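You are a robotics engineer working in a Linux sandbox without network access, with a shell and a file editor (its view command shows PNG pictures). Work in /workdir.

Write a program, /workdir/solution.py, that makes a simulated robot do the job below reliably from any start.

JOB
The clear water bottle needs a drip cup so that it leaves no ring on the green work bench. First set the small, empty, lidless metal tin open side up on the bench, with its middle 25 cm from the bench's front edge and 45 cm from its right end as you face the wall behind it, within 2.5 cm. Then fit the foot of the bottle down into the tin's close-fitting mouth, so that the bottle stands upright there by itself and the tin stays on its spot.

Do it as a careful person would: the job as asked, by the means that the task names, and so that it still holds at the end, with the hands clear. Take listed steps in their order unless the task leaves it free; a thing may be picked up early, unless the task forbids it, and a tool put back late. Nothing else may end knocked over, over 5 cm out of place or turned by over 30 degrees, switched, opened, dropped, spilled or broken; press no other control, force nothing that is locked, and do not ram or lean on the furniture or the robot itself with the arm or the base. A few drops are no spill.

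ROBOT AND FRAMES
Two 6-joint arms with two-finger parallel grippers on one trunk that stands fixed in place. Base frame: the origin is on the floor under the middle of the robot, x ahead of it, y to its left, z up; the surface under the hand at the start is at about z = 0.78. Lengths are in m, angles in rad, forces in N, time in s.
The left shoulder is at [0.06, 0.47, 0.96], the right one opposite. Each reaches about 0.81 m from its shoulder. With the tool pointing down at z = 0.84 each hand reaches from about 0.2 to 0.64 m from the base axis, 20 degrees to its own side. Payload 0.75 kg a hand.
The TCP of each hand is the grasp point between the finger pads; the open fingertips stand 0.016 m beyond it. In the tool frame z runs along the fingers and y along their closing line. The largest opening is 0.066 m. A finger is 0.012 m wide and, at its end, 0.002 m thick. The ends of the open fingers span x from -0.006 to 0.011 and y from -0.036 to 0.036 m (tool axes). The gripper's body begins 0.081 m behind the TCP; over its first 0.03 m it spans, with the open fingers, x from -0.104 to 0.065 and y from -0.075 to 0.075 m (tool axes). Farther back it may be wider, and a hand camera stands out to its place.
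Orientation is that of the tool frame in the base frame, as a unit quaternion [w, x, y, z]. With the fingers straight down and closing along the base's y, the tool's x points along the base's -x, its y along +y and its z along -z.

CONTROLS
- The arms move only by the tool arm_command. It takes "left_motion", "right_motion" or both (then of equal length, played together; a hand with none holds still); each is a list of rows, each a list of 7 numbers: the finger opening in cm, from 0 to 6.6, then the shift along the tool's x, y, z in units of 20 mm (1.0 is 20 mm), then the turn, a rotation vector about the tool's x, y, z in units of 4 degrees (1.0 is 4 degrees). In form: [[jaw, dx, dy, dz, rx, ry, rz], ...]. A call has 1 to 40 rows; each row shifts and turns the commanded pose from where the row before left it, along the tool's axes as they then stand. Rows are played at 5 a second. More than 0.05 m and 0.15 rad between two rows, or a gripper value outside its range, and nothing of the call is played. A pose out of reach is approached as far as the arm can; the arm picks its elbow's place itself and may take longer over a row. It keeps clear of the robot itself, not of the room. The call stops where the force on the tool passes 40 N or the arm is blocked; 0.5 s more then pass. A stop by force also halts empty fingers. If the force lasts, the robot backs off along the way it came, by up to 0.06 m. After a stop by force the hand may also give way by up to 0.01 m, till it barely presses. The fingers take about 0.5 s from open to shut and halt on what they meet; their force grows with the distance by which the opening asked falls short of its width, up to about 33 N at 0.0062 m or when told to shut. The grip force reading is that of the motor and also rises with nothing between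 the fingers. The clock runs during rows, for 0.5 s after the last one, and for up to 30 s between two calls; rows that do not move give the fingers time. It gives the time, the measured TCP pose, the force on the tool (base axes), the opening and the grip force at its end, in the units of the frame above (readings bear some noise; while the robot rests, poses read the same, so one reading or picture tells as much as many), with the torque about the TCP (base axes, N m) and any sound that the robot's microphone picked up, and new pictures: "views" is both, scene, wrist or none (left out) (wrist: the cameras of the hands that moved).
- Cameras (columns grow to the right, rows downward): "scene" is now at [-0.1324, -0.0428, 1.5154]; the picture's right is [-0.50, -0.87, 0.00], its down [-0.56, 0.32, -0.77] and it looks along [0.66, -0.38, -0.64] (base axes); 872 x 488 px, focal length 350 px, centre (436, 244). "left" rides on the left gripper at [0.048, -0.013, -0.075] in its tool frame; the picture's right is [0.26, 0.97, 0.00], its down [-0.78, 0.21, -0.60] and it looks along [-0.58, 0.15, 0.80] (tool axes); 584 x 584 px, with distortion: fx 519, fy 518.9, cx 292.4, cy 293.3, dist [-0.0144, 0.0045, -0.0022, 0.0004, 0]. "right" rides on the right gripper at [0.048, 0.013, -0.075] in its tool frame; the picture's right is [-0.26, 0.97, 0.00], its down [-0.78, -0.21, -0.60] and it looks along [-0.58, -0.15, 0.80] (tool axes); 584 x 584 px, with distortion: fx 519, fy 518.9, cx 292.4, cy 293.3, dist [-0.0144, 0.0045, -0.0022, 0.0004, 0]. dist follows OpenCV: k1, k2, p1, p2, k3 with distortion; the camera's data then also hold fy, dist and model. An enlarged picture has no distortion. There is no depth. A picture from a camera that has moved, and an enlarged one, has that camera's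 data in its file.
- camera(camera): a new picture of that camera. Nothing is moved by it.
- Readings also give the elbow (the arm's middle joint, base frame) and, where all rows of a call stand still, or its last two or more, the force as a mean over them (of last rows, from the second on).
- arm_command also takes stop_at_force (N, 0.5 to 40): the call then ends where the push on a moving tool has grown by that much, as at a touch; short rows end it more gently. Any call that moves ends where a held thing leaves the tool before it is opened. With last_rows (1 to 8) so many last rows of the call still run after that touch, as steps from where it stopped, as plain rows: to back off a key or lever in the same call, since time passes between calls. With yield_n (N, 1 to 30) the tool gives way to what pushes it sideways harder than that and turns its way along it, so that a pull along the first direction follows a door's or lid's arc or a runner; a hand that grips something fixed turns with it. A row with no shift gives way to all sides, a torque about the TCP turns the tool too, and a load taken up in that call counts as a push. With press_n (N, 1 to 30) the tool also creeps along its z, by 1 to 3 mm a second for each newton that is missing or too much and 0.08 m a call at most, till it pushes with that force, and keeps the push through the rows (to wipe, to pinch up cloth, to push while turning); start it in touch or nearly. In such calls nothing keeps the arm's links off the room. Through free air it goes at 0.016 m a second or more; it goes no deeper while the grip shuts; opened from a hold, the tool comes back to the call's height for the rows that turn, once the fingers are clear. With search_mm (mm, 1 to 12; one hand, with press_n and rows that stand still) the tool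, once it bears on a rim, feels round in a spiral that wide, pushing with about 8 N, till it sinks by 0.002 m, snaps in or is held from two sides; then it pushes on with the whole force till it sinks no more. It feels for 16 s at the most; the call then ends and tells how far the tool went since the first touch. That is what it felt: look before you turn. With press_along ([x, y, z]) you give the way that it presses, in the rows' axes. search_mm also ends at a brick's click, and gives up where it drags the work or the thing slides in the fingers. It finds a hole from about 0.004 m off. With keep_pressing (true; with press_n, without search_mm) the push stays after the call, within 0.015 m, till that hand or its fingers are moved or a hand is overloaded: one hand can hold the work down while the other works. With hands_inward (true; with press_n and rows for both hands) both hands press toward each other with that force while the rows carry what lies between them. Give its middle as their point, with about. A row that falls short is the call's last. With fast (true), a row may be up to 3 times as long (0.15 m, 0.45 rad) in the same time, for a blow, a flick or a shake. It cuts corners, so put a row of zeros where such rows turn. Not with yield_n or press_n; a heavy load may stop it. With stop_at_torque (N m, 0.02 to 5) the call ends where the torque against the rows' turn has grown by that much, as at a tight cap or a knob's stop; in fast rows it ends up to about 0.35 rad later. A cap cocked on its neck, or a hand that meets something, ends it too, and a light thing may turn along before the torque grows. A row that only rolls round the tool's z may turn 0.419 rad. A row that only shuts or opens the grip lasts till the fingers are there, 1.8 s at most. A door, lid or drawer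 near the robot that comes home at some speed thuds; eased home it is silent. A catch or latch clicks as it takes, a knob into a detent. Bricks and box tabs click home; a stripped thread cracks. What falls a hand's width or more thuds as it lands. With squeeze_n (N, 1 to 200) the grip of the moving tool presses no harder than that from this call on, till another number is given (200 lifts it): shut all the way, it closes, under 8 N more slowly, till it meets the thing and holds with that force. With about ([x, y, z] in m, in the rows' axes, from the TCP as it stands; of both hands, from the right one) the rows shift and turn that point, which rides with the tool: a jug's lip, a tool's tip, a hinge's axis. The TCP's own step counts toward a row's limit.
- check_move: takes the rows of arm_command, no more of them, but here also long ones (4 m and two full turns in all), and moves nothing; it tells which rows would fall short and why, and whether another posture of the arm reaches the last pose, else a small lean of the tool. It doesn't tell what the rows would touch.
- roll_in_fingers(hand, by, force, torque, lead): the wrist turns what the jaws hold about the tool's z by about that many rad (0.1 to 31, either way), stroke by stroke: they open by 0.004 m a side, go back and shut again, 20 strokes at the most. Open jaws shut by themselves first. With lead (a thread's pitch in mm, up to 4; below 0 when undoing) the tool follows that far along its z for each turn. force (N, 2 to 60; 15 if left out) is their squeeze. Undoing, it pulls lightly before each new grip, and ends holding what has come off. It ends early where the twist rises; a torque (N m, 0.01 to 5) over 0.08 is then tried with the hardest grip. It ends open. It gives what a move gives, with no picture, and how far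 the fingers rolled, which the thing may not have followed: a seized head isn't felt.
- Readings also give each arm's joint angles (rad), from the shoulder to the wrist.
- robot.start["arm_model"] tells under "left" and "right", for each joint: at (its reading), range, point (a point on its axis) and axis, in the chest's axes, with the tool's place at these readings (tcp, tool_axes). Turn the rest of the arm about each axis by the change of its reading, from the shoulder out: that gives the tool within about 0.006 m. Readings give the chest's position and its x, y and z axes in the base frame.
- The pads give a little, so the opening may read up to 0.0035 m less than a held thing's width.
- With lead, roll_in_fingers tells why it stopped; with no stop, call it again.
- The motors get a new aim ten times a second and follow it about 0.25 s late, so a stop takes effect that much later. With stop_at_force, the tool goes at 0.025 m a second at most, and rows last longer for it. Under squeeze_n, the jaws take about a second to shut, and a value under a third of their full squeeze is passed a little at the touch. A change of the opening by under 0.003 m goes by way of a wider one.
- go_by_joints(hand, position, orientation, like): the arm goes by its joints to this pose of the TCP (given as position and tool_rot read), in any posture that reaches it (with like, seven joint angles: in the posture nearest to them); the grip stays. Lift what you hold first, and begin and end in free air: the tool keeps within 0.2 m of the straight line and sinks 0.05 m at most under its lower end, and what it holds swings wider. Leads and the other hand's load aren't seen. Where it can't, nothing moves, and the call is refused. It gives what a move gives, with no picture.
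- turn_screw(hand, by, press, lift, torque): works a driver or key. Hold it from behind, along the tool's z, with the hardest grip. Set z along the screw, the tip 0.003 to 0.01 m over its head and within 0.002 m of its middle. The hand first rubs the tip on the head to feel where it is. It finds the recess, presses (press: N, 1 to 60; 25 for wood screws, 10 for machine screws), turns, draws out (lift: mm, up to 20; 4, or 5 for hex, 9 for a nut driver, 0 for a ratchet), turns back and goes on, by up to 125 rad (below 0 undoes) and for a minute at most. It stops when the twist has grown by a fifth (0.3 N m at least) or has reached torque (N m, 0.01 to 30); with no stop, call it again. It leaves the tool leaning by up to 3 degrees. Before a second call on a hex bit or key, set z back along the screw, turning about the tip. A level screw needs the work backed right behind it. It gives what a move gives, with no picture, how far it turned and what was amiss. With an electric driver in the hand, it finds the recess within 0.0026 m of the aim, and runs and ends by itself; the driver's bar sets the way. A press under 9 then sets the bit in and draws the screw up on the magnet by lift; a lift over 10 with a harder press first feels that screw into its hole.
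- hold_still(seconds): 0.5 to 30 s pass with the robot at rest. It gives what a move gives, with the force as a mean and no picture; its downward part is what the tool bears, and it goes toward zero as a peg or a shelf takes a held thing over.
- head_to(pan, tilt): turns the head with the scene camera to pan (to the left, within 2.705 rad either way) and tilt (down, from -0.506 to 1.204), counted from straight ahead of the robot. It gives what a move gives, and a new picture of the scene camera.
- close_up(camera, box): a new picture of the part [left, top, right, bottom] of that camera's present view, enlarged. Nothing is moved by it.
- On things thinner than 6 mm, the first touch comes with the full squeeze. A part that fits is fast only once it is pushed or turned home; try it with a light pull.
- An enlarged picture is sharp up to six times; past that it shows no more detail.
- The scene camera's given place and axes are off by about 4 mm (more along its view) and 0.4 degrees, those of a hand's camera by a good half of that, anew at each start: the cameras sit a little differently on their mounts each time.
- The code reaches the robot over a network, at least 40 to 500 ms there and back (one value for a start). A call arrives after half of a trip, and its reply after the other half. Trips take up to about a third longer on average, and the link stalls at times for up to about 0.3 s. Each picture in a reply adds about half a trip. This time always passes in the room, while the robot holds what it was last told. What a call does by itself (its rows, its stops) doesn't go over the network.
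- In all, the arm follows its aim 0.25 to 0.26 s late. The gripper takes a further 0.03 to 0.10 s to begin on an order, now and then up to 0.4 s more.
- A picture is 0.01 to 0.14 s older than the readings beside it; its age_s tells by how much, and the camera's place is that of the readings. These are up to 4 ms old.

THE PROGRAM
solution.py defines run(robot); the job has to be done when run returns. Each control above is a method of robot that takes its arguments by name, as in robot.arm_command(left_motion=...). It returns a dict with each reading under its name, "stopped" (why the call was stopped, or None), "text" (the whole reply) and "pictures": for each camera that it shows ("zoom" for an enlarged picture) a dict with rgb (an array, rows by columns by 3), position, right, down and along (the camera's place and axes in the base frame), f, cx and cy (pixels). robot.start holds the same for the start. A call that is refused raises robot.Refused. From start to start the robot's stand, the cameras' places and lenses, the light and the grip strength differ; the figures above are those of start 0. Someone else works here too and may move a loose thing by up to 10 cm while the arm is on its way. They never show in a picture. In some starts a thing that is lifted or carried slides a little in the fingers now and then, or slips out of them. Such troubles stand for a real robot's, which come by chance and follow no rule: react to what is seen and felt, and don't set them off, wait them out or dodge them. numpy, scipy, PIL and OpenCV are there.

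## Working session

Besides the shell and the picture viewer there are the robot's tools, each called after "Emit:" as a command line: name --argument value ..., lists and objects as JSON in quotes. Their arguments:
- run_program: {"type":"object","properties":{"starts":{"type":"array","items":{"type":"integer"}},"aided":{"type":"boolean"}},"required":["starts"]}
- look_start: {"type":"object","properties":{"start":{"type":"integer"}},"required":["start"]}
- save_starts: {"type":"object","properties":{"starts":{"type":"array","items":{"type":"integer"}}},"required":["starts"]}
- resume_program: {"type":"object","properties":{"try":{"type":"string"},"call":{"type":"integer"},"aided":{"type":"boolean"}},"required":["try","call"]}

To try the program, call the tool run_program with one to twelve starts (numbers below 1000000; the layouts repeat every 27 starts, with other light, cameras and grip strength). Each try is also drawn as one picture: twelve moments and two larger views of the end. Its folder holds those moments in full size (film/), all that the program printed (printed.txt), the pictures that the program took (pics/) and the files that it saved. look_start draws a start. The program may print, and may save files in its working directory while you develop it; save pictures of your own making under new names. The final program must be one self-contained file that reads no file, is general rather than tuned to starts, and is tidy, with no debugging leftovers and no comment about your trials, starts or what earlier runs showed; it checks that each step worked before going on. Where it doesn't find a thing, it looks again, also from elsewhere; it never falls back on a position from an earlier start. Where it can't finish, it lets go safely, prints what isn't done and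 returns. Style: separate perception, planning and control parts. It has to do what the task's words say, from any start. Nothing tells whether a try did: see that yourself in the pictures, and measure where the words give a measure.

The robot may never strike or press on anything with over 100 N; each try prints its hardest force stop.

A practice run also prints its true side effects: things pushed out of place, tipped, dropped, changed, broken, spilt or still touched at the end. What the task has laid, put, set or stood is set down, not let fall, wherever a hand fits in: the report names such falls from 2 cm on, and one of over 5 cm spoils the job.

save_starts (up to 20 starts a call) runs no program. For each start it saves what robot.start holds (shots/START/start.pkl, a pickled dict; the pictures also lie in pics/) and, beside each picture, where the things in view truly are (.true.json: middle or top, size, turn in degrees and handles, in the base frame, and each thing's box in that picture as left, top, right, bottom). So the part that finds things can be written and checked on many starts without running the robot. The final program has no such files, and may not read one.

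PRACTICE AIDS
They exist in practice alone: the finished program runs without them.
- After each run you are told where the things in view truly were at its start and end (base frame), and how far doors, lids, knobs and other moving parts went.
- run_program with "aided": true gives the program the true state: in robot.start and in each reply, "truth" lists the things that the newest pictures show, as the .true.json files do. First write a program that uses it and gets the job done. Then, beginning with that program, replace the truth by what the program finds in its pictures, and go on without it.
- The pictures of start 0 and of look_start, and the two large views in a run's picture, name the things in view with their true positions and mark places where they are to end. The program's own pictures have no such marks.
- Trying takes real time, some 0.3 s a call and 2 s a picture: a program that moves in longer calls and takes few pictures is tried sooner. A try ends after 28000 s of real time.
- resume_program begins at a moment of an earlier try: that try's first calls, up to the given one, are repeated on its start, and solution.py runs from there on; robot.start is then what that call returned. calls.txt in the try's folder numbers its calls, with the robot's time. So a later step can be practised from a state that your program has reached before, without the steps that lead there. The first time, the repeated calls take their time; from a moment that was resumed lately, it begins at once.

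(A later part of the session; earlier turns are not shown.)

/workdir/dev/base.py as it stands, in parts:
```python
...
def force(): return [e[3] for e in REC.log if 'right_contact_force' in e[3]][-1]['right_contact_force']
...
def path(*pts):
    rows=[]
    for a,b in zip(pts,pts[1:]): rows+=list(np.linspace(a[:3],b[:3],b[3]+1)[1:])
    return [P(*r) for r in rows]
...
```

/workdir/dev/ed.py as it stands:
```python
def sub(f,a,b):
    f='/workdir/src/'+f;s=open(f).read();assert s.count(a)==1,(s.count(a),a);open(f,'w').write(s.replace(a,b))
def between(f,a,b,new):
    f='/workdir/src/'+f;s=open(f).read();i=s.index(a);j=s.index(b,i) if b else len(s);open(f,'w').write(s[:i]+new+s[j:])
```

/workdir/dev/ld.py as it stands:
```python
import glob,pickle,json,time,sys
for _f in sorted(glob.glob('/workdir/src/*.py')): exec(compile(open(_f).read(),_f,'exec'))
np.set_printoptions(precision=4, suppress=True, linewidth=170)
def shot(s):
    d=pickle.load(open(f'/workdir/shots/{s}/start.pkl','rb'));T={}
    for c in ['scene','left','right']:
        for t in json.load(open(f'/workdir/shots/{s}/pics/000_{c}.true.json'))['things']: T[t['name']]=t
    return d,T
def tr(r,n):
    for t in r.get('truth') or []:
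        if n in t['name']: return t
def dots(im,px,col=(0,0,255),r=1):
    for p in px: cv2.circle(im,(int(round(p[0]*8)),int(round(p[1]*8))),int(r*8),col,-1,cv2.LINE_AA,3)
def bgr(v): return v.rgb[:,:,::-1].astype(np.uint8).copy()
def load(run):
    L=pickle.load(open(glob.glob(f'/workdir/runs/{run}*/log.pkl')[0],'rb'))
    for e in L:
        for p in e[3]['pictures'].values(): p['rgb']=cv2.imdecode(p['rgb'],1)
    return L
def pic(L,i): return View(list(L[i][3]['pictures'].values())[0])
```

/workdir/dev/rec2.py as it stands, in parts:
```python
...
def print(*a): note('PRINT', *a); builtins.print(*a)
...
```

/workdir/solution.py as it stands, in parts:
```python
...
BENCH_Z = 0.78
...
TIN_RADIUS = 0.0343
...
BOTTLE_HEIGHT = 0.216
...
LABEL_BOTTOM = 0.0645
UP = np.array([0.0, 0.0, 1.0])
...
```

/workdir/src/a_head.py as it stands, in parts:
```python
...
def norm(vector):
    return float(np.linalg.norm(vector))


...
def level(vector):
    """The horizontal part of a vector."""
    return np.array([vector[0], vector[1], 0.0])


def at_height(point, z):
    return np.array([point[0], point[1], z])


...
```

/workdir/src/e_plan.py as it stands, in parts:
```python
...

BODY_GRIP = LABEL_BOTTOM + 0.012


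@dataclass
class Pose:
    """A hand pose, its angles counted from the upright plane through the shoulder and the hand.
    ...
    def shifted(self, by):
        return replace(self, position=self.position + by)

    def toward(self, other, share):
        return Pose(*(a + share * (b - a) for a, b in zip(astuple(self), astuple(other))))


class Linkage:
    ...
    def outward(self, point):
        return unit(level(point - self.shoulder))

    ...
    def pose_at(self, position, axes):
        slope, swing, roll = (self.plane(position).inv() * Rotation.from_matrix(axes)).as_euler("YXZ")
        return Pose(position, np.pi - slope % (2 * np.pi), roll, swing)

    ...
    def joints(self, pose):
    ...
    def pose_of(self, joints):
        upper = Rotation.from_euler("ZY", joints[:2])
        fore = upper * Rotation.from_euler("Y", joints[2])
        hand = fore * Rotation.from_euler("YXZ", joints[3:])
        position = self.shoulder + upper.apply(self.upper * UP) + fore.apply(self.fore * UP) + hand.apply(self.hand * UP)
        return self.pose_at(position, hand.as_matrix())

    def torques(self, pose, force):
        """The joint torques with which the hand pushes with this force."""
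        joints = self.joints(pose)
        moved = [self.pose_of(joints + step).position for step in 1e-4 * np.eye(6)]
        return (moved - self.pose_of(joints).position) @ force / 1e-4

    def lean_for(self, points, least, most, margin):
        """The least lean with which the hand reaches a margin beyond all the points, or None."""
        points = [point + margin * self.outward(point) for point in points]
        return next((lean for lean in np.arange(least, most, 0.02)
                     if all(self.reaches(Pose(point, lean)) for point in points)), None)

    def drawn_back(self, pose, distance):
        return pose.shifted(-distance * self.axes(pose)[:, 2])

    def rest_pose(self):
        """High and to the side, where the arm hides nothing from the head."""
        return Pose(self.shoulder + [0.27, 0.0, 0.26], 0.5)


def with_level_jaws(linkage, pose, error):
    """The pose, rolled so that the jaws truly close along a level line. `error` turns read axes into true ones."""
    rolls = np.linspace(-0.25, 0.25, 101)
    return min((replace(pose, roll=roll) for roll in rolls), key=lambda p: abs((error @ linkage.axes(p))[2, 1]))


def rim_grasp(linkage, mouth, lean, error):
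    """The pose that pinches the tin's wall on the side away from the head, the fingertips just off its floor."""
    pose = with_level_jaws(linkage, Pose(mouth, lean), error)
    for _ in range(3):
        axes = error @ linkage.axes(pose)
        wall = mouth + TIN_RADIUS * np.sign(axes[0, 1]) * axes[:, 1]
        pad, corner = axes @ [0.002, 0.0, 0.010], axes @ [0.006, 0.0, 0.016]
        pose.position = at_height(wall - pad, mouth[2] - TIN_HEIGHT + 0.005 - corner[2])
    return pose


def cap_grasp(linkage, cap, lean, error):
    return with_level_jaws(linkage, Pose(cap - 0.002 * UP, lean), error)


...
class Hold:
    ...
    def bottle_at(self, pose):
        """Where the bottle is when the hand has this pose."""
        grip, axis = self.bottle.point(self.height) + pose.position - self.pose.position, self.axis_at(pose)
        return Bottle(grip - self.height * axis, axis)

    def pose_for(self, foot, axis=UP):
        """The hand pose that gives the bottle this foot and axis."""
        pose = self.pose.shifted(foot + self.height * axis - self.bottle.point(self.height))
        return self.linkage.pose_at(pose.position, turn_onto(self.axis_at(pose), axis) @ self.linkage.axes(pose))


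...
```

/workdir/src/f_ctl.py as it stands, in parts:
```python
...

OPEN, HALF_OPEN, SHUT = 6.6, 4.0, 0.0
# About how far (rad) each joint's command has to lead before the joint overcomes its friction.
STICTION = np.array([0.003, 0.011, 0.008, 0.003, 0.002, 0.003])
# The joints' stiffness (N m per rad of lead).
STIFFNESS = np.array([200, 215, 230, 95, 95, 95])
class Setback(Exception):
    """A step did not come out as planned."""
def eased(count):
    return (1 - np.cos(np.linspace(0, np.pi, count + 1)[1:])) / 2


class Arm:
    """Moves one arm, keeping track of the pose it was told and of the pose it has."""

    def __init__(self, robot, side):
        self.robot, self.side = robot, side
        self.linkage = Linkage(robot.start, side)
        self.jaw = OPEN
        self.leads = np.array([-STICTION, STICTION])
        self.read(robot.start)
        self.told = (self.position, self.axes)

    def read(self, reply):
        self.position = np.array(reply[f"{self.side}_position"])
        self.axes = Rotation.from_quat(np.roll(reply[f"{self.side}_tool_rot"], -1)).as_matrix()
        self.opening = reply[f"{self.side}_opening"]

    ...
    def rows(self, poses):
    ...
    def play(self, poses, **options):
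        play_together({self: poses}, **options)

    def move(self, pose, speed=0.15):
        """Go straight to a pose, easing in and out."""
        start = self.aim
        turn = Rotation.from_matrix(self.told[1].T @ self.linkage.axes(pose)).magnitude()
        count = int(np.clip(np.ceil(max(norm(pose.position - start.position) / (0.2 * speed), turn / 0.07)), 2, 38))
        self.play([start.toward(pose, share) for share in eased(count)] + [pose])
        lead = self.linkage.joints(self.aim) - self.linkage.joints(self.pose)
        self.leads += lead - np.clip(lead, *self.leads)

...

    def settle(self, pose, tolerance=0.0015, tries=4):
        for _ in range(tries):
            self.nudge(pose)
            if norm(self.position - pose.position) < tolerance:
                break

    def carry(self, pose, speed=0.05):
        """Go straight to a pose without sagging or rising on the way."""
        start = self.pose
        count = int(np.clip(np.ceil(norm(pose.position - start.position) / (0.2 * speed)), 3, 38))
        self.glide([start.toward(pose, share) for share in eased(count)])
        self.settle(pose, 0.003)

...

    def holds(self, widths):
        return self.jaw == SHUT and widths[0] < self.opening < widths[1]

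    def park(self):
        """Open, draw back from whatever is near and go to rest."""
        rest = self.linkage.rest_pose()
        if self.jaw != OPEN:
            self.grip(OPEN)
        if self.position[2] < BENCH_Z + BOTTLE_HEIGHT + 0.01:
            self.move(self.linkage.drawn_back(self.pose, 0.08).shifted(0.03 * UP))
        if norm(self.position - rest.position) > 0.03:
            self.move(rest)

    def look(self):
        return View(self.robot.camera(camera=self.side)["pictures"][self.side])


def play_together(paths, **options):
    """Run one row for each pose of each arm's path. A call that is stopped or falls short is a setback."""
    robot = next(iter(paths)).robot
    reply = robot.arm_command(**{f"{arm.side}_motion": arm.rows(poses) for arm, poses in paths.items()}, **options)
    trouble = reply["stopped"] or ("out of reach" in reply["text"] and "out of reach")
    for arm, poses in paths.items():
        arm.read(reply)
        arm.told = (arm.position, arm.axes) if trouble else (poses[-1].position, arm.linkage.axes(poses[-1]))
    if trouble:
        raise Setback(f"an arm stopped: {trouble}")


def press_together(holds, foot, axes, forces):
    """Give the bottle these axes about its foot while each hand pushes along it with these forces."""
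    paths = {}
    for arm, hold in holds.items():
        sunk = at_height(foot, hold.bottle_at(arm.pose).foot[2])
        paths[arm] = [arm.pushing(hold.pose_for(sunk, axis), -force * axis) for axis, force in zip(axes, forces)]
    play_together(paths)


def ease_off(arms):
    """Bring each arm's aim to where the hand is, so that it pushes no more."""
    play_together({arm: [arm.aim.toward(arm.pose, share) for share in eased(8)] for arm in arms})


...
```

```bash
cd /workdir && cat dev/y2.py dev/state.py; dev/tr 032_start1 | cut -c1-220 | grep -n -A60 "seat/take_body/move" | head -75
```

```text
def step(a,pose,rows,gain):
    K=a.linkage;wanted,before=K.joints(pose),K.joints(a.pose)
    way,j=(wanted>before).astype(int),np.arange(6);moving=np.abs(wanted-before)>.001
    q0=K.joints(a.aim);q1=np.where(moving,wanted+a.leads[way,j],q0)
    sh=eased(rows) if rows>2 else [.5,1]
    a.play([K.pose_of(q0+s*(q1-q0)) for s in sh]+[K.pose_of(q1)]);TRACE.pop()
    now=K.joints(a.pose);a.leads[way,j]+=gain*np.where(moving,wanted-now,0)
    return wanted-before,now-wanted,q1-now
def trim(h,foot,js):
    K=h.linkage;q=K.joints(h.pose);st=np.eye(6)[js];f0=h.bottle_at(K.pose_of(q)).foot
    J=(np.array([h.bottle_at(K.pose_of(q+1e-4*s)).foot for s in st])-f0)/1e-4
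    return K.pose_of(q+np.linalg.solve(J.T,foot-f0)@st)
def run(robot):
    L,R,H=resumed(robot);rng=np.random.default_rng(0)
    f0=np.array([.47,.02,.81]);h0=Hold(R.linkage,R.pose,Bottle(f0,UP),CAP_MIDDLE);f=lambda x:' '.join('%3d'%round(1e3*v) for v in x)
    for name,rows,js in (('full2',2,None),('full8',8,None),('trim8',8,[1,3,5]),('trim2',2,[1,3,5]),('big8',8,[0,1,2]),('full16',16,None)):
        R.leads=np.array([[-1,-48,-11,-15,-2,-6],[4,2,4,-6,4,2]])*1e-3;M=[]
        step(R,h0.pose_for(f0),8,0)
        for k in range(12):
            g=f0+rng.uniform(-.0025,.0025,3)
            h=replace(h0,pose=R.pose,bottle=h0.bottle_at(R.pose))
            d,m,l=step(R,h0.pose_for(g) if js is None else trim(h,g,js),rows,.3)
            M.append(1e3*(h0.bottle_at(R.pose).foot-g));note(name,f(d),'| miss',f(m),'| lead',f(l),'|',M[-1].round(1))
        note('RMS',name,np.sqrt(np.mean(np.square(M),0)).round(2),(1e3*R.leads).round().tolist())
exec(open('/workdir/dev/ld.py').read())
L=load(sys.argv[1]);n=int(sys.argv[2])
class F: start=L[0][3]
told={};jaw={}
for s in ('left','right'):
    a=Arm(F,s);p,R=a.told;j=6.6
    for name,w,kw,r in L[1:n+1]:
        for row in kw.get(s+'_motion',[]):
            p=p+R@np.array(row[1:4])*.02;R=R@Rotation.from_rotvec(np.array(row[4:])*4,degrees=True).as_matrix();j=row[0]
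        if s+'_motion' in kw and r['stopped']: a.read(r);p,R=a.position,a.axes
    told[s]=(p.tolist(),R.tolist(),j)
print('MODEL=',L[0][3]['arm_model']);print('TOLD=',told)
print('''
def resumed(robot):
    robot.start.setdefault('arm_model',MODEL);arms=[]
    for s in ('left','right'):
        a=Arm(robot,s);a.told=(np.array(TOLD[s][0]),np.array(TOLD[s][1]));a.jaw=TOLD[s][2];arms.append(a)
    robot.start['pictures']=robot.camera(camera='scene')['pictures']
    return (*arms,Head(robot))
def T(n):
    for t in REC.last.get('truth') or []:
        if n in t['name']: return t
def rel():
    mid=np.array(T('water bottle')['centre']);lid=np.array(T('lid')['centre']);ax=unit(lid-mid);tin=at_height(T('used-up')['centre'],RIM_Z)
    return mid-ax*.1065-tin,ax,tin
def show(tag):
    f,ax,tin=rel();note(tag,'TRUE foot-tin',np.round(1e3*f,1),'axis',ax[:2].round(3),'tin',T('used-up')['centre'],T('used-up')['tilt'],T('water bottle')['foot_top_z'])
''')
376:#247 MOVE 377.0 l seat/take_body/move [0.4079 0.0875 0.9181] open 0.066 0.0 F [4 -1 7] 
377-#248 MOVE 378.8 l seat/take_body/settle/nudge [0.4205 0.0712 0.9017] open 0.066 0.1 F [-8 8 7] 
378-#249 MOVE 380.2 l seat/take_body/settle/nudge [0.4176 0.0756 0.8939] open 0.066 0.0 F [2 -2 5] 
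379-#250 TRUE seat/take_body/look tin [0.465 0.023 0.789] 0 bottle [0.464 0.023 0.901] 1 gap [1 0 -3] [-1.1 0 ]
380-#250 SEE mount_error [-1.6 -0.2 4.6]
381-#250 SEE find_label [0.4675 0.0305 0.8702] near [0.4635 0.0242 0.8688]
382-#251 MOVE 382.8 l seat/take_body/settle/nudge [0.4426 0.0555 0.8881] open 0.066 0.0 F [-9 9 5] 
383-#252 TRUE seat/take_body/look tin [0.465 0.022 0.789] 0 bottle [0.464 0.022 0.901] 1 gap [1 0 -3] [-1.1 0 ]
384-#252 SEE find_label [0.4677 0.0291 0.8675] near [0.4675 0.0305 0.8702]
385-#253 MOVE 384.7 l seat/take_body/settle/nudge [0.4536 0.0449 0.8824] open 0.066 0.0 F [-9 8 8] 
386-#254 MOVE 386.3 l seat/take_body/settle/nudge [0.454 0.0449 0.8826] open 0.066 0.0 F [9 -11 -11] 
387-#255 MOVE 387.6 l seat/take_body/settle/nudge [0.4535 0.0455 0.8834] open 0.066 0.0 F [10 -10 -10] 
388-#256 MOVE 389.6 l seat/take_body/settle/nudge [0.4688 0.0263 0.8799] open 0.066 0.1 F [-10 9 6] 
389-#257 MOVE 391.2 l seat/take_body/grip [0.4691 0.0253 0.8793] open 0.0573 32.4 F [-9 11 5] 
390-#258 MOVE 393.8 l seat/press_home/press_together [0.4682 0.0249 0.878] open 0.0571 32.1 F [5 -7 23] 
391-#258 MOVE 393.8 r seat/press_home/press_together [0.4622 0.0097 0.9946] open 0.0281 33.0 F [6 7 23] 
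392-#259 MOVE 401.9 l seat/press_home/press_together [0.4621 0.0271 0.8603] open 0.0571 31.6 F [-2 -2 16] 
393-#259 MOVE 401.9 r seat/press_home/press_together [0.4556 0.0089 0.9824] open 0.0275 33.5 F [-10 -6 13] 
394-#260 MOVE 403.7 l seat/press_home/press_together [0.4647 0.0276 0.8601] open 0.0571 31.9 F [-2 3 0] STOP stopped in row 5 left hand: the force on the tool passed its limit at 40 N the readings are from after the stop; th
395-#260 MOVE 403.7 r seat/press_home/press_together [0.4606 0.012 0.9823] open 0.0274 33.7 F [10 14 6] STOP stopped in row 5 left hand: the force on the tool passed its limit at 40 N the readings are from after the stop; th
396-#260 PRINT While pressing an arm stopped: stopped in row 5 left hand: the force on the tool passed its limit at 40 N the readings are from after the stop; the commanded pose is now the measured one.
397-#261 MOVE 405.1 l seat/grip [0.4647 0.0274 0.8594] open 0.066 0.1 F [-0 1 -1] 
398-#262 MOVE 407.9 l seat/nudge [0.4239 0.0702 0.8763] open 0.066 0.0 F [10 -9 -10] 
399-#263 MOVE 410.9 l seat/move [0.3837 0.1154 0.8556] open 0.066 0.0 F [3 -0 -11] 
400-#264 MOVE 412.5 l seat/settle/nudge [0.3873 0.1092 0.855] open 0.066 0.2 F [-1 -0 6] 
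401-#265 MOVE 413.9 l seat/settle/nudge [0.3865 0.1098 0.8479] open 0.066 0.1 F [0 -1 6] 
402-#266 TRUE seat/remeasure/measure/zoom tin [0.459 0.025 0.789] 0 bottle [0.459 0.025 0.89] 1 gap [-1 1 -14] [0.6 -0.6]
403-#267 TRUE seat/remeasure/measure/look tin [0.459 0.025 0.789] 0 bottle [0.459 0.025 0.89] 1 gap [-1 1 -14] [0.6 -0.6]
404-#267 SEE find_rims [[0.4533 0.0332 0.7983] [0 -0] 0.38]
405-#267 SEE find_rims []
406-#267 PRINT Looking again: the tin is no longer seen under the bottle.
407-#268 MOVE 416.6 l park/park/move [0.3519 0.1473 0.9319] open 0.066 0.0 F [10 -11 -6] 
408-#269 MOVE 420.6 l park/park/move [0.3234 0.4708 1.2206] open 0.066 0.1 F [-7 -0 -14] 
409-#270 MOVE 423.1 r park/park/grip [0.4597 0.0116 0.9822] open 0.066 0.0 F [3 3 2] 
410-#271 MOVE 424.9 r park/park/move [0.4247 -0.0324 1.0548] open 0.066 0.1 F [13 15 0] 
411-#272 MOVE 429.0 r park/park/move [0.3295 -0.4755 1.2137] open 0.066 0.2 F [-1 1 -10] 
412-#273 TRUE tin/views/zoom tin [0.459 0.025 0.789] 0 bottle [0.459 0.025 0.89] 0 
413-#273 SEE find_rims []
414-#274 TRUE tin/views/face tin [0.459 0.025 0.789] 0 bottle [0.459 0.025 0.89] 0 
415-#275 TRUE tin/views/zoom tin [0.459 0.025 0.789] 0 bottle [0.459 0.025 0.89] 0 
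416-#275 SEE find_rims []
417-#276 TRUE tin/views/face tin [0.459 0.025 0.789] 0 bottle [0.459 0.025 0.89] 0 
418-#277 TRUE tin/views/zoom tin [0.459 0.025 0.789] 0 bottle [0.459 0.025 0.89] 0 
419-#277 SEE find_rims []
420-#278 TRUE tin/views/face tin [0.459 0.025 0.789] 0 bottle [0.459 0.025 0.89] 0 
421-#279 TRUE tin/views/zoom tin [0.459 0.025 0.789] 0 bottle [0.459 0.025 0.89] 0 
422-#279 SEE find_rims []
423-#280 MOVE 440.5 l tin/views/move [0.2795 0.2305 1.1023] open 0.066 0.0 F [-8 8 -7] 
424-#281 TRUE tin/views/look tin [0.459 0.025 0.789] 0 bottle [0.459 0.025 0.89] 0 gap [0 0 -15] [0 0]
425-#282 MOVE 444.5 l tin/views/park/move [0.3266 0.47 1.2171] open 0.066 0.2 F [-2 -1 -7] 
426-#282 SEE find_rims []
427-#283 MOVE 449.2 r tin/views/move [0.2649 -0.2204 1.1011] open 0.066 0.1 F [-6 -9 -7] 
428-#284 TRUE tin/views/look tin [0.459 0.025 0.789] 0 bottle [0.459 0.025 0.89] 0 gap [0 0 -15] [0 0]
429-#285 MOVE 453.5 r tin/views/park/move [0.3259 -0.4747 1.2184] open 0.066 0.1 F [-7 1 -13] 
430-#285 SEE find_rims [[0.467  0.053  0.7949] [5.9 6.3] 0.41]
431-#286 TRUE tin/tin_near/zoom tin [0.459 0.025 0.789] 0 bottle [0.459 0.025 0.89] 0 
432-#286 SEE find_rims [[0.4522 0.0321 0.7978] [1.5 -0.4] 0.5]
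433-#287 TRUE bottle/views/zoom tin [0.459 0.025 0.789] 0 bottle [0.459 0.025 0.89] 0 
434-#287 SEE find_standing_bottle [0.4562 0.0322 0.7817] [-0.4 -0.2] 0.82
435-#288 MOVE 459.9 l __init__/move [0.3768 0.1163 0.8912] open 0.066 0.1 F [-9 10 4] 
436-#289 MOVE 462.3 l __init__/settle/nudge [0.3792 0.1136 0.8453] open 0.066 0.0 F [-2 3 6] 
```

```bash
cd /workdir && dev/tr 032_start0 | cut -c1-170 | grep -v "SEE" | head -48
```

```text
#1 MOVE 3.6 l park/park/move [0.3301 0.4732 1.2133] open 0.0661 0.0 F [-1 -2 -6] 
#2 MOVE 6.8 r park/park/move [0.331 -0.4725 1.2139] open 0.0661 0.2 F [1 2 -8] 
#3 TRUE __init__/face tin [0.45 0.08 0.789] 0 bottle [0.53 -0.2 0.886] 0 gap [80 -280 -19] [0 0]
#4 TRUE tin/views/zoom tin [0.45 0.08 0.789] 0 bottle [0.53 -0.2 0.886] 0 gap [80 -280 -19] [0 0]
#5 TRUE tin/tin_near/zoom tin [0.45 0.08 0.789] 0 bottle [0.53 -0.2 0.886] 0 gap [80 -280 -19] [0 0]
#6 TRUE bottle/views/zoom tin [0.45 0.08 0.789] 0 bottle [0.53 -0.2 0.886] 0 gap [80 -280 -19] [0 0]
#7 MOVE 13.2 l place_tin/move [0.3772 0.1419 0.9003] open 0.0661 0.1 F [-8 8 3] 
#8 MOVE 14.6 l place_tin/move [0.4094 0.1073 0.848] open 0.0661 0.1 F [-9 9 5] 
#9 TRUE place_tin/look tin [0.45 0.08 0.789] 0 bottle [0.53 -0.2 0.886] 0 gap [80 -280 -19] [0 0]
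#10 MOVE 17.4 l place_tin/settle/nudge [0.4694 0.1002 0.828] open 0.0661 0.1 F [-11 9 3] 
#11 MOVE 18.6 l place_tin/settle/nudge [0.4696 0.1032 0.8264] open 0.0661 0.0 F [5 -6 -3] 
#12 TRUE place_tin/look tin [0.45 0.08 0.789] 0 bottle [0.53 -0.2 0.886] 0 gap [80 -280 -19] [0 0]
#13 MOVE 20.6 l place_tin/settle/nudge [0.468 0.1032 0.8006] open 0.04 0.0 F [0 -2 5] 
#14 MOVE 22.1 l place_tin/grip [0.469 0.1038 0.8004] open 0.0036 33.5 F [-1 -0 7] 
#15 MOVE 23.4 l place_tin/carry/glide [0.4668 0.107 0.8017] open 0.0036 33.1 F [8 -8 -10] 
#16 MOVE 24.6 l place_tin/carry/settle/nudge [0.4647 0.1051 0.803] open 0.0036 33.1 F [11 -9 -9] 
#17 MOVE 25.7 l place_tin/carry/settle/nudge [0.4671 0.1055 0.8116] open 0.0036 33.1 F [0 0 -9] 
#18 MOVE 29.7 l place_tin/carry/glide [0.4963 -0.0544 0.8107] open 0.0036 33.0 F [-14 19 4] 
#19 MOVE 31.3 l place_tin/carry/settle/nudge [0.4964 -0.056 0.8129] open 0.0036 33.0 F [6 -6 -4] 
#20 MOVE 33.2 l place_tin/settle/nudge [0.4959 -0.0567 0.8006] open 0.0036 32.9 F [-7 9 7] 
#21 MOVE 34.6 l place_tin/grip [0.4964 -0.0565 0.8003] open 0.0395 0.1 F [-6 9 6] 
#22 MOVE 37.2 l place_tin/nudge [0.4968 -0.0577 0.8337] open 0.0395 0.1 F [9 -12 -6] 
#23 MOVE 38.5 l park/park/grip [0.497 -0.0577 0.8346] open 0.0655 0.0 F [-0 1 -8] 
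#24 MOVE 39.9 l park/park/move [0.4644 -0.0185 0.9071] open 0.0655 0.0 F [14 -15 -4] 
#25 MOVE 44.7 l park/park/move [0.3291 0.473 1.2153] open 0.0655 0.1 F [-2 -2 -10] 
#26 TRUE tin/views/zoom tin [0.461 -0.086 0.789] 0 bottle [0.53 -0.2 0.886] 0 gap [69 -114 -19] [0 0]
#27 TRUE tin/tin_near/zoom tin [0.461 -0.086 0.789] 0 bottle [0.53 -0.2 0.886] 0 gap [69 -114 -19] [0 0]
#28 TRUE bottle/views/zoom tin [0.461 -0.086 0.789] 0 bottle [0.53 -0.2 0.886] 0 gap [69 -114 -19] [0 0]
#29 MOVE 50.3 l place_tin/move [0.3986 -0.013 0.9003] open 0.0655 0.0 F [-7 12 2] 
#30 MOVE 51.7 l place_tin/move [0.4243 -0.0523 0.8459] open 0.0655 0.1 F [-10 14 4] 
#31 TRUE place_tin/look tin [0.549 -0.067 0.789] 0 bottle [0.53 -0.2 0.886] 0 gap [-19 -133 -19] [0 0]
#31 PRINT Looking again: the tin is not where it was.
#32 MOVE 53.6 l park/park/move [0.3952 -0.0099 0.9229] open 0.0655 0.0 F [10 -15 -5] 
#33 MOVE 58.2 l park/park/move [0.3264 0.4724 1.2187] open 0.0655 0.0 F [-6 -2 -12] 
#34 TRUE tin/views/zoom tin [0.549 -0.067 0.789] 0 bottle [0.53 -0.2 0.886] 0 gap [-19 -133 -19] [0 0]
#35 TRUE tin/tin_near/zoom tin [0.549 -0.067 0.789] 0 bottle [0.53 -0.2 0.886] 0 gap [-19 -133 -19] [0 0]
#36 TRUE bottle/views/zoom tin [0.549 -0.067 0.789] 0 bottle [0.53 -0.2 0.886] 0 gap [-19 -133 -19] [0 0]
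#36 PRINT Looking again: the tin is out of reach.
#37 TRUE tin/views/zoom tin [0.549 -0.067 0.789] 0 bottle [0.53 -0.2 0.886] 0 gap [-19 -133 -19] [0 0]
#38 TRUE tin/tin_near/zoom tin [0.549 -0.067 0.789] 0 bottle [0.53 -0.2 0.886] 0 gap [-19 -133 -19] [0 0]
#39 TRUE bottle/views/zoom tin [0.549 -0.067 0.789] 0 bottle [0.53 -0.2 0.886] 0 gap [-19 -133 -19] [0 0]
#39 PRINT Looking again: the tin is out of reach.
#40 TRUE tin/views/zoom tin [0.549 -0.067 0.789] 0 bottle [0.53 -0.2 0.886] 0 gap [-19 -133 -19] [0 0]
#41 TRUE tin/tin_near/zoom tin [0.549 -0.067 0.789] 0 bottle [0.53 -0.2 0.886] 0 gap [-19 -133 -19] [0 0]
#42 TRUE bottle/views/zoom tin [0.549 -0.067 0.789] 0 bottle [0.53 -0.2 0.886] 0 gap [-19 -133 -19] [0 0]
#42 PRINT Looking again: the tin is out of reach.
#43 TRUE tin/views/zoom tin [0.549 -0.067 0.789] 0 bottle [0.53 -0.2 0.886] 0 gap [-19 -133 -19] [0 0]
#44 TRUE tin/tin_near/zoom tin [0.549 -0.067 0.789] 0 bottle [0.53 -0.2 0.886] 0 gap [-19 -133 -19] [0 0]
```

```bash
cd /workdir && python3 - <<'E'
exec(open('dev/ed.py').read())
# planning
between('e_plan.py','def rim_grasp(','def cap_grasp(','''def wall_point(mouth, axes, side):
    """Where the jaws of a hand with these axes meet the tin's wall, on its far (1) or near (-1) side."""
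    return mouth + TIN_RADIUS * side * np.sign(axes[0, 1]) * axes[:, 1]


def rim_grasp(linkage, mouth, lean, side, error):
    """The pose that pinches the tin's wall, the fingertips clear of its floor."""
    pose = with_level_jaws(linkage, Pose(mouth, lean), error)
    for _ in range(3):
        axes = error @ linkage.axes(pose)
        pad, corner = axes @ [0.002, 0.0, 0.010], axes @ [0.006, 0.0, 0.016]
        pose.position = at_height(wall_point(mouth, axes, side) - pad, mouth[2] - PINCH_DEPTH - corner[2])
    return pose


def lean_for_tin(linkage, side, tin, spot, bottle_foot):
    """The lean with which a hand can take the tin to the spot and keep clear of the bottle, or None."""
    for mouth in np.linspace(tin, spot, 12):
        out = linkage.outward(mouth)
        wall = wall_point(mouth, linkage.axes(Pose(mouth, 0.0)), side)
        keep_clear = [(mouth, 0.08), (wall + 0.04 * out, 0.075)]
        keep_clear += [(wall - behind * out, 0.115) for behind in np.arange(0.02, 0.3, 0.02)]
        if any(norm(level(bottle_foot - point)) < room for point, room in keep_clear):
            return None
    return linkage.lean_for([tin, spot], 0.45, 0.96, margin=0.02)


''')
sub('e_plan.py','BODY_GRIP = LABEL_BOTTOM + 0.012\n','BODY_GRIP = LABEL_BOTTOM + 0.012\nPINCH_DEPTH = 0.0095\nOVER_ALL = BENCH_Z + BOTTLE_HEIGHT + 0.065\n')
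# control
between('f_ctl.py','OPEN, HALF_OPEN','# The joints\' stiffness','''OPEN, HALF_OPEN, AJAR, SHUT = 6.6, 4.0, 1.8, 0.0
# How far (rad) each joint's command has to lie off it, for weight and friction, to turn it down and to turn it up.
LEADS = 0.001 * np.array([[-1, -30, -9, -8, 0, 0], [3, 8, 6, -3, 0, 0]])
# How far (rad) each joint may miss its place by chance.
JITTER = 0.001 * np.array([3, 4, 6, 8, 8, 8])
''')
sub('f_ctl.py','''class Arm:''','''def trusted(miss):
    """The part of the joints' miss that is worth learning from."""
    return miss - 0.65 * np.clip(miss, -JITTER, JITTER)


class Arm:''')
sub('f_ctl.py','''        self.jaw = OPEN
        self.leads = np.array([-STICTION, STICTION])
''','''        self.jaw, self.load, self.leads = OPEN, 0.0, LEADS.copy()
''')
between('f_ctl.py','        self.leads += lead - np.clip','    def settle(','''        self.leads += trusted(lead - np.clip(lead, *self.leads))

    def descend_to(self, pose):
        """Go over everything that stands on the bench, then down to a pose."""
        self.move(replace(pose, position=at_height(pose.position, OVER_ALL)), speed=0.2)
        self.move(pose)

    def nudge(self, pose, speed=0.04):
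        """A short move that leads each joint by its load and friction, and learns these from the outcome."""
        wanted, before = self.linkage.joints(pose), self.linkage.joints(self.pose)
        way, joint = (wanted > before).astype(int), np.arange(6)
        moving = np.abs(wanted - before) > 0.001
        aim = self.linkage.pose_of(np.where(moving, wanted + self.leads[way, joint], self.linkage.joints(self.aim)))
        start = self.aim
        count = int(np.clip(np.ceil(max(norm(aim.position - start.position) / (0.2 * speed),
                                        np.abs(wanted - before)[3:].max() / 0.04)), 2, 38))
        self.play([start.toward(aim, share) for share in np.linspace(0, 1, count + 1)[1:]] + [aim])
        self.leads[way, joint] += trusted(np.where(moving, wanted - self.linkage.joints(self.pose), 0))
        width = np.clip(self.leads[1] - self.leads[0], *np.outer([0.4, 1.6], LEADS[1] - LEADS[0]))
        self.leads[1 - way, joint] = self.leads[way, joint] + np.where(way, -width, width)

    def glide(self, pose, speed=0.05):
        """Go straight to a pose, leading each joint by its load and friction all the way."""
        start = self.pose
        count = int(np.clip(np.ceil(norm(pose.position - start.position) / (0.2 * speed)), 3, 38))
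        before, aim, aims = self.linkage.joints(start), self.linkage.joints(self.aim), []
        for share in eased(count):
            wanted = self.linkage.joints(start.toward(pose, share))
            moving = np.abs(wanted - before) > 0.0004
            aim = np.where(moving, wanted + np.where(wanted > before, *self.leads[::-1]), aim)
            before = np.where(moving, wanted, before)
            aims.append(self.linkage.pose_of(aim))
        self.play(aims)

    def bear(self, load):
        """Allow for a weight (N) in the hand from now on."""
        self.leads += self.linkage.torques(self.pose, (load - self.load) * UP) / STIFFNESS
        self.load = load

    def pushing(self, pose, force):
        """The aim with which the hand, held up at this pose, pushes with this force."""
        lead = self.leads.mean(axis=0) + self.linkage.torques(pose, force - self.load * UP) / STIFFNESS
        return self.linkage.pose_of(self.linkage.joints(pose) + lead)

''')
between('f_ctl.py','    def carry(','    def holds(','''    def carry(self, pose):
        """Go straight to a pose without sagging or rising on the way."""
        self.glide(pose)
        if norm(self.position - pose.position) > 0.003:
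            self.settle(pose, 0.003)

    def grip(self, jaw):
        self.jaw = jaw
        self.play([self.aim] * 3)

''')
between('f_ctl.py','    def park(','    def look(','''    def let_go(self):
        self.bear(0.0)
        if self.jaw != OPEN:
            self.grip(OPEN)

    def park(self):
        """Open, draw back from whatever is near, rise and go to rest."""
        self.let_go()
        if self.position[2] < OVER_ALL - 0.03:
            back = self.linkage.drawn_back(self.pose, 0.08).shifted(0.03 * UP)
            self.move(back)
            if back.position[2] < OVER_ALL:
                self.move(replace(back, position=at_height(back.position, OVER_ALL + 0.02)))
        rest = self.linkage.rest_pose()
        if norm(self.position - rest.position) > 0.03:
            self.move(rest, speed=0.2)

''')
between('f_ctl.py','def play_together(','def ease_off(','''def play_together(paths, **options):
    """Run one row for each pose of each arm's path. A call that is stopped is a setback."""
    robot = next(iter(paths)).robot
    reply = robot.arm_command(**{f"{arm.side}_motion": arm.rows(poses) for arm, poses in paths.items()}, **options)
    fell_short = reply["stopped"] or "out of reach" in reply["text"]
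    for arm, poses in paths.items():
        arm.read(reply)
        arm.told = (arm.position, arm.axes) if fell_short else (poses[-1].position, arm.linkage.axes(poses[-1]))
    if reply["stopped"]:
        raise Setback(f"an arm {reply['stopped']}")


def press_together(holds, foot, axes, forces):
    """Give the bottle these axes about its foot while each hand pushes along it with these forces."""
    paths = {}
    for arm, hold in holds.items():
        sunk = at_height(foot, hold.bottle_at(arm.pose).foot[2])
        paths[arm] = [arm.pushing(hold.pose_for(sunk, axis), -force * axis) for axis, force in zip(axes, forces)]
    play_together(paths)


''')
E
grep -rn "out of reach" runs/*/calls.txt runs/*/trace.txt | cut -c1-400 | grep -v "tin is out" | head -5; python3 - <<'E'
exec(open('/workdir/dev/ld.py').read())
import pickle
seen=set()
for f in sorted(glob.glob('/workdir/runs/*/log.pkl')):
    try: L=pickle.load(open(f,'rb'))
    except Exception as e: continue
    for e in L:
        r=e[-1]
        if not isinstance(r,dict): continue
        t=r.get('text') or ''
        for l in t.split('\n'):
            if ('reach' in l or 'short' in l) and l[:60] not in seen and len(seen)<6: seen.add(l[:60]);print(f[14:24],l[:500])
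E
```

```text
runs/013_start0/trace.txt:10:#35 133.4 r nudge/nudge [ 0.0377 -0.0539  1.1932] lag [ 40.1   2.3 -34.9] dq [ 1  0  0  0  0 -1] lead [ -15  -86  -23  117 -232  -33] open 0.0 26.4 F [1.1, 4.0, -7.1]  right hand out of reach, approached as far as the arm can: row 1 (row 1: joint 4, 5 at its end (1 is at the shoulder); short by 0.007 m and 0.07 rad)
runs/014_start0/trace.txt:19:#35 156.9 r nudge/nudge [ 0.4546 -0.0882  1.0045] lag [-2.   6.3  7.1] dq [-2 -1  4 -6  1  5] lead [-20   4  47 -89 -25  -3] open 0.0274 33.1 F [8.3, 7.8, -3.8]  right hand out of reach, approached as far as the arm can: row 2 (row 2: the arm can't take that pose from this posture; short by 0.006 m and 0.0 rad)
runs/025_start0/trace.txt:21:#69 310.0 l pinch/grip [ 0.4883 -0.1297  0.9764] lag [-11.7  -9.2  22.2] dq [-1  0  0  1 -1 -3] lead [ 21  24   5  10   3 -22] open 0.0661 0.1 F [-0.3, 0.5, -0.7]  left hand out of reach, approached as far as the arm can: row 1 (row 1: the arm can't take that pose from this posture; short by 0.0 m and 0.052 rad)
runs/030_start0/trace.txt:23:#36 150.7 r nudge/nudge [ 0.4471 -0.1241  0.8986] lag [12.  11.8  3.3] dq [  193   418   -88 -1203   592  -356] lead [  35  112 -131 -265   90 -148] open 0.0563 28.1 F [-3.2, -7.0, 6.0]  right hand out of reach, approached as far as the arm can: row 31 (row 31: joint 5 at its end (1 is at the shoulder); short by 0.003 m and 0.017 rad)
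runs/032_start2/trace.txt:325:#242 MOVE 378.5 r park/park/grip [0.5223, -0.1448, 0.9876] open 0.0659 0.0 F [-2. -0. -2.]  SOUND right hand out of reach, approached as far as the arm can: row 1 (row 1: the arm can't take that pose from this posture; short by 0.0 m and 0.052 rad)
004_start0 right hand out of reach, approached as far as the arm can: row 8 (row 8: the arm can't take that pose from this posture; short by 0.02 m and 0.07 rad)
025_start0 left hand out of reach, approached as far as the arm can: row 1 (row 1: the arm can't take that pose from this posture; short by 0.0 m and 0.052 rad)
```

```bash
cd /workdir && python3 - <<'E'
exec(open('/workdir/dev/ld.py').read())
L=pickle.load(open('runs/032_start2/log.pkl','rb'))
class F: start=L[0][3]
a=Arm(F,'right');p,R=a.told
for i,(name,w,kw,r) in enumerate(L):
    if 'right_motion' not in kw: continue
    for row in kw['right_motion']:
        p=p+R@np.array(row[1:4])*.02;R=R@Rotation.from_rotvec(np.array(row[4:])*4,degrees=True).as_matrix()
    a.read(r)
    if r['stopped']: p,R=a.position,a.axes;print('stop',i)
    if 228<i<275: print(i,w[-28:],(1e3*(a.linkage.joints(a.linkage.pose_at(p,R))-a.linkage.joints(a.pose))).round(),np.round(r['right_joint angles'],2), round(a.pose.lean,2))
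print(L[242][3]['text'][:700])
E
```

```text
230 tle_in_tin/enter_mouth/nudge [  3. -48.   3.  -9.   1.  -3.] [ 0.87  0.28  0.    1.6  -0.21  0.38  0.11] 0.9
233 own/carry_bottle/carry/glide [ -4.  -1.  -8. -10.  -4.   4.] [ 0.83  0.31  0.    1.55 -0.02  0.41 -0.03] 0.88
234 ry_bottle/carry/settle/nudge [-3. -1.  5. -8. -7.  4.] [ 0.83  0.31  0.    1.55 -0.04  0.41 -0.01] 0.87
235 own/carry_bottle/carry/glide [  0. -44.   1.  -8.   4.   2.] [ 0.61  0.23  0.    1.67  0.01  0.37 -0.05] 0.87
236 ry_bottle/carry/settle/nudge [  6. -43. -12.  -7.   6.   3.] [ 0.61  0.23  0.    1.67  0.01  0.37 -0.06] 0.87
237 put_bottle_down/settle/nudge [ 2. 12.  6. -6.  2. -0.] [ 0.62  0.26  0.    1.72 -0.04  0.27  0.  ] 0.88
238 put_bottle_down/settle/nudge [ 1. 23.  4.  6.  9. -3.] [ 0.61  0.26  0.    1.73  0.    0.27 -0.04] 0.89
239 put_bottle_down/settle/nudge [ -2.  34.   7.  12.   5. -12.] [ 0.62  0.26  0.    1.72 -0.05  0.27  0.01] 0.89
242 park/park/grip [ -3.  32.   9.  11.   6. -14.] [ 0.62  0.26  0.    1.72 -0.05  0.27  0.01] 0.89
243 park/park/move [  7.   3. -70. 110.  16.  -4.] [ 0.61  0.02  0.    1.88 -0.02  0.37 -0.02] 0.88
244 park/park/move [ 113.   83. -172.  117.   99.   80.] [-0.04 -0.53  0.    1.71  0.03  1.47 -0.04] 0.49
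271 park/park/move [ 123.   93. -159.  109.  107.   81.] [-0.05 -0.54  0.    1.7   0.04  1.48 -0.04] 0.51
time: 378.5
left_position: [0.3261, 0.4722, 1.218]
left_tool_rot: [0.248, -0.001, 0.969, -0.005]
left_contact_force: [-6.6, -2.8, -11.2]
left_mean force: [-6.37, -2.26, -12.62]
left_moment: [0.07, -0.36, 0.06]
left_opening: 0.0659
left_grasp_force: 0.2
left_joint angles: [-0.024, -0.508, 0.0, 1.585, 0.023, 1.566, -0.017]
left_elbow: [-0.034, 0.468, 1.251]
right_position: [0.5223, -0.1448, 0.9876]
right_tool_rot: [0.413, -0.285, 0.857, 0.119]
right_contact_force: [-1.6, -0.5, -1.8]
right_mean force: [-1.48, -0.26, -0.92]
right_moment: [0.12, -0.23, 0.01]
right_opening: 0.0659
right_grasp_force: 0.0
right_joint angles: [0.618, 0.264, 0.0, 1.721, -0.047, 0.271, 0.012]
right_elbow: [0.171, -0.39
```

```bash
cd /workdir && python3 - <<'E'
exec(open('/workdir/dev/ld.py').read())
L=pickle.load(open('runs/032_start2/log.pkl','rb'))
class F: start=L[0][3]
for mode in ('both','rot','pos'):
  a=Arm(F,'right');p,R=a.told;print(mode)
  for i,(name,w,kw,r) in enumerate(L):
    if 'right_motion' not in kw: continue
    for row in kw['right_motion']:
        p=p+R@np.array(row[1:4])*.02;R=R@Rotation.from_rotvec(np.array(row[4:])*4,degrees=True).as_matrix()
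    a.read(r)
    if 'out of reach' in r['text']:
        print('lead xyz',p-a.position)
        if mode!='rot': p=a.position
        if mode!='pos': R=a.axes
    if 241<i<275 or (mode=='both' and ('grip' in w or 'park' in w)): print(i,w[-28:],(1e3*(a.linkage.joints(a.linkage.pose_at(p,R))-a.linkage.joints(a.pose))).round(),a.position)
print(L[242][3]['text'][700:])
E
```

```text
both
2 park/park/move [ 28.  -9. -18.   2.  27.  16.] [ 0.332  -0.4722  1.2111]
185 ttle_in_tin/take_bottle/grip [ 2. 12. -9. -4.  4.  2.] [ 0.5253 -0.1466  0.9871]
lead xyz [-0.0011 -0.0043 -0.0239]
242 park/park/grip [0. 0. 0. 0. 0. 0.] [ 0.5223 -0.1448  0.9876]
243 park/park/move [  7. -32. -71.  93.   8.   8.] [ 0.4723 -0.1818  1.0345]
244 park/park/move [  43.   41. -146.   95.   31.   38.] [ 0.3298 -0.4755  1.1869]
271 park/park/move [  53.   51. -133.   86.   38.   39.] [ 0.3268 -0.4764  1.1936]
rot
lead xyz [-0.0011 -0.0043 -0.0239]
242 park/park/grip [ -7.  24.  52. -76.  -5.  -4.] [ 0.5223 -0.1448  0.9876]
243 park/park/move [ -1. -23.  -0.  12.   1.   3.] [ 0.4723 -0.1818  1.0345]
244 park/park/move [ 19.   3. -32.  20.  19.  16.] [ 0.3298 -0.4755  1.1869]
271 park/park/move [ 28.  13. -19.  11.  26.  17.] [ 0.3268 -0.4764  1.1936]
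pos
lead xyz [-0.0011 -0.0043 -0.0239]
242 park/park/grip [  4.  11. -45.  87.  11.  -9.] [ 0.5223 -0.1448  0.9876]
243 park/park/move [  15.   -4. -144.  190.   22.    1.] [ 0.4723 -0.1818  1.0345]
244 park/park/move [ 136.  128. -297.  199.  109.  100.] [ 0.3298 -0.4755  1.1869]
271 park/park/move [ 145.  137. -284.  190.  116.  101.] [ 0.3268 -0.4764  1.1936]
11, 1.234]
right hand out of reach, approached as far as the arm can: row 1 (row 1: the arm can't take that pose from this posture; short by 0.0 m and 0.052 rad)
right joints allow a turn about the tool's z of: [2.967, -3.142]
chest position: [0.0001, 0.0001, 0.96]
chest axes: [[1.0, 0.0, 0.0], [0.0, 1.0, 0.0], [0.0, 0.0, 1.0]]
head pan, tilt: [-0.089, 0.859]
```

```bash
cd /workdir && python3 - <<'E'
exec(open('/workdir/dev/ld.py').read())
L=pickle.load(open('runs/032_start1/log.pkl','rb'))
class F: start=L[0][3]
for s in ('right',):
  a=Arm(F,s);p,R=a.told;prev=None
  for i,(name,w,kw,r) in enumerate(L[:275]):
    if s+'_motion' not in kw: continue
    for row in kw[s+'_motion']:
        p=p+R@np.array(row[1:4])*.02;R=R@Rotation.from_rotvec(np.array(row[4:])*4,degrees=True).as_matrix()
    a.read(r)
    if r['stopped']: p,R=a.position,a.axes;print('stop',i)
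    line=(i,w[-28:],(1e3*(a.linkage.joints(a.linkage.pose_at(p,R))-a.linkage.joints(a.pose))).round(),a.position,'reach' in r['text'])
    if 'park/grip' in w: print(*prev)
    if 'park' in w: print(*line)
    prev=line
E
grep -n "" runs/025_start0/trace.txt | sed -n 18,23p | cut -c1-260; grep -l go_by_joints runs/*/calls.txt
```

```text
2 park/park/move [ 38. -11. -16.   4.  34.  26.] [ 0.333  -0.4735  1.2119] False
94 put_bottle_down/settle/nudge [ 8.  9.  6.  4. 10. -2.] [ 0.5277 -0.1075  0.981 ] False
97 park/park/grip [ 7.  8.  9. -1.  8. -3.] [ 0.5276 -0.1075  0.981 ] False
98 park/park/move [  7. -19.   3.  -4.  12.  -1.] [ 0.4821 -0.1447  1.0539] False
99 park/park/move [ 26. -10.  -7.  -1.  29.  16.] [ 0.3322 -0.4711  1.2149] False
142 park/park/move [  2. -19.   1.   2.   8.  -3.] [ 0.4832 -0.1427  1.0544] False
143 park/park/move [ 34.  -7. -18.   7.  33.  18.] [ 0.3326 -0.4726  1.2124] False
212 put_bottle_down/settle/nudge [ -1.   3.  10. -14.   5.  -4.] [ 0.5304 -0.1043  0.9809] False
215 park/park/grip [ -1.   3.   9. -11.   2.  -3.] [ 0.5307 -0.1046  0.9807] False
216 park/park/move [  4. -30.  11.  -1.   5.  -2.] [ 0.4872 -0.1396  1.0517] False
217 park/park/move [ 40. -10.  -6.  -0.  37.  26.] [ 0.3324 -0.4733  1.2152] False
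stop 260
260 at/press_home/press_together [0. 0. 0. 0. 0. 0.] [0.4606 0.012  0.9823] False
270 park/park/grip [-0.  3. -7.  5.  1.  4.] [0.4597 0.0116 0.9822] False
271 park/park/move [  0. -18.  -9.  17.  -2.   0.] [ 0.4247 -0.0324  1.0548] False
272 park/park/move [ 59.  11. -32.  20.  52.  46.] [ 0.3295 -0.4755  1.2137] False
18:#58 -20 [(0.0652, 7.4), (0.063, 31.9)] top edge h 34.5 axis in hand [ 6.4 15.4] yaw -100.0 12 closing dir 35.4 0.0272
19:#63 -24 [(0.0655, 8.4), (0.0633, 32.3)] top edge h 33.2 axis in hand [ 6.2 15.6] yaw -104.0 12 closing dir 35.6 0.0272
20:#68 -28 [(0.0661, 7.8), (0.0636, 31.5)] top edge h 30.0 axis in hand [ 6.3 17.8] yaw -108.0 12 closing dir 35.7 0.0272
21:#69 310.0 l pinch/grip [ 0.4883 -0.1297  0.9764] lag [-11.7  -9.2  22.2] dq [-1  0  0  1 -1 -3] lead [ 21  24   5  10   3 -22] open 0.0661 0.1 F [-0.3, 0.5, -0.7]  left hand out of reach, approached as far as the arm can: row 1 (row 1: the arm can't take th
```

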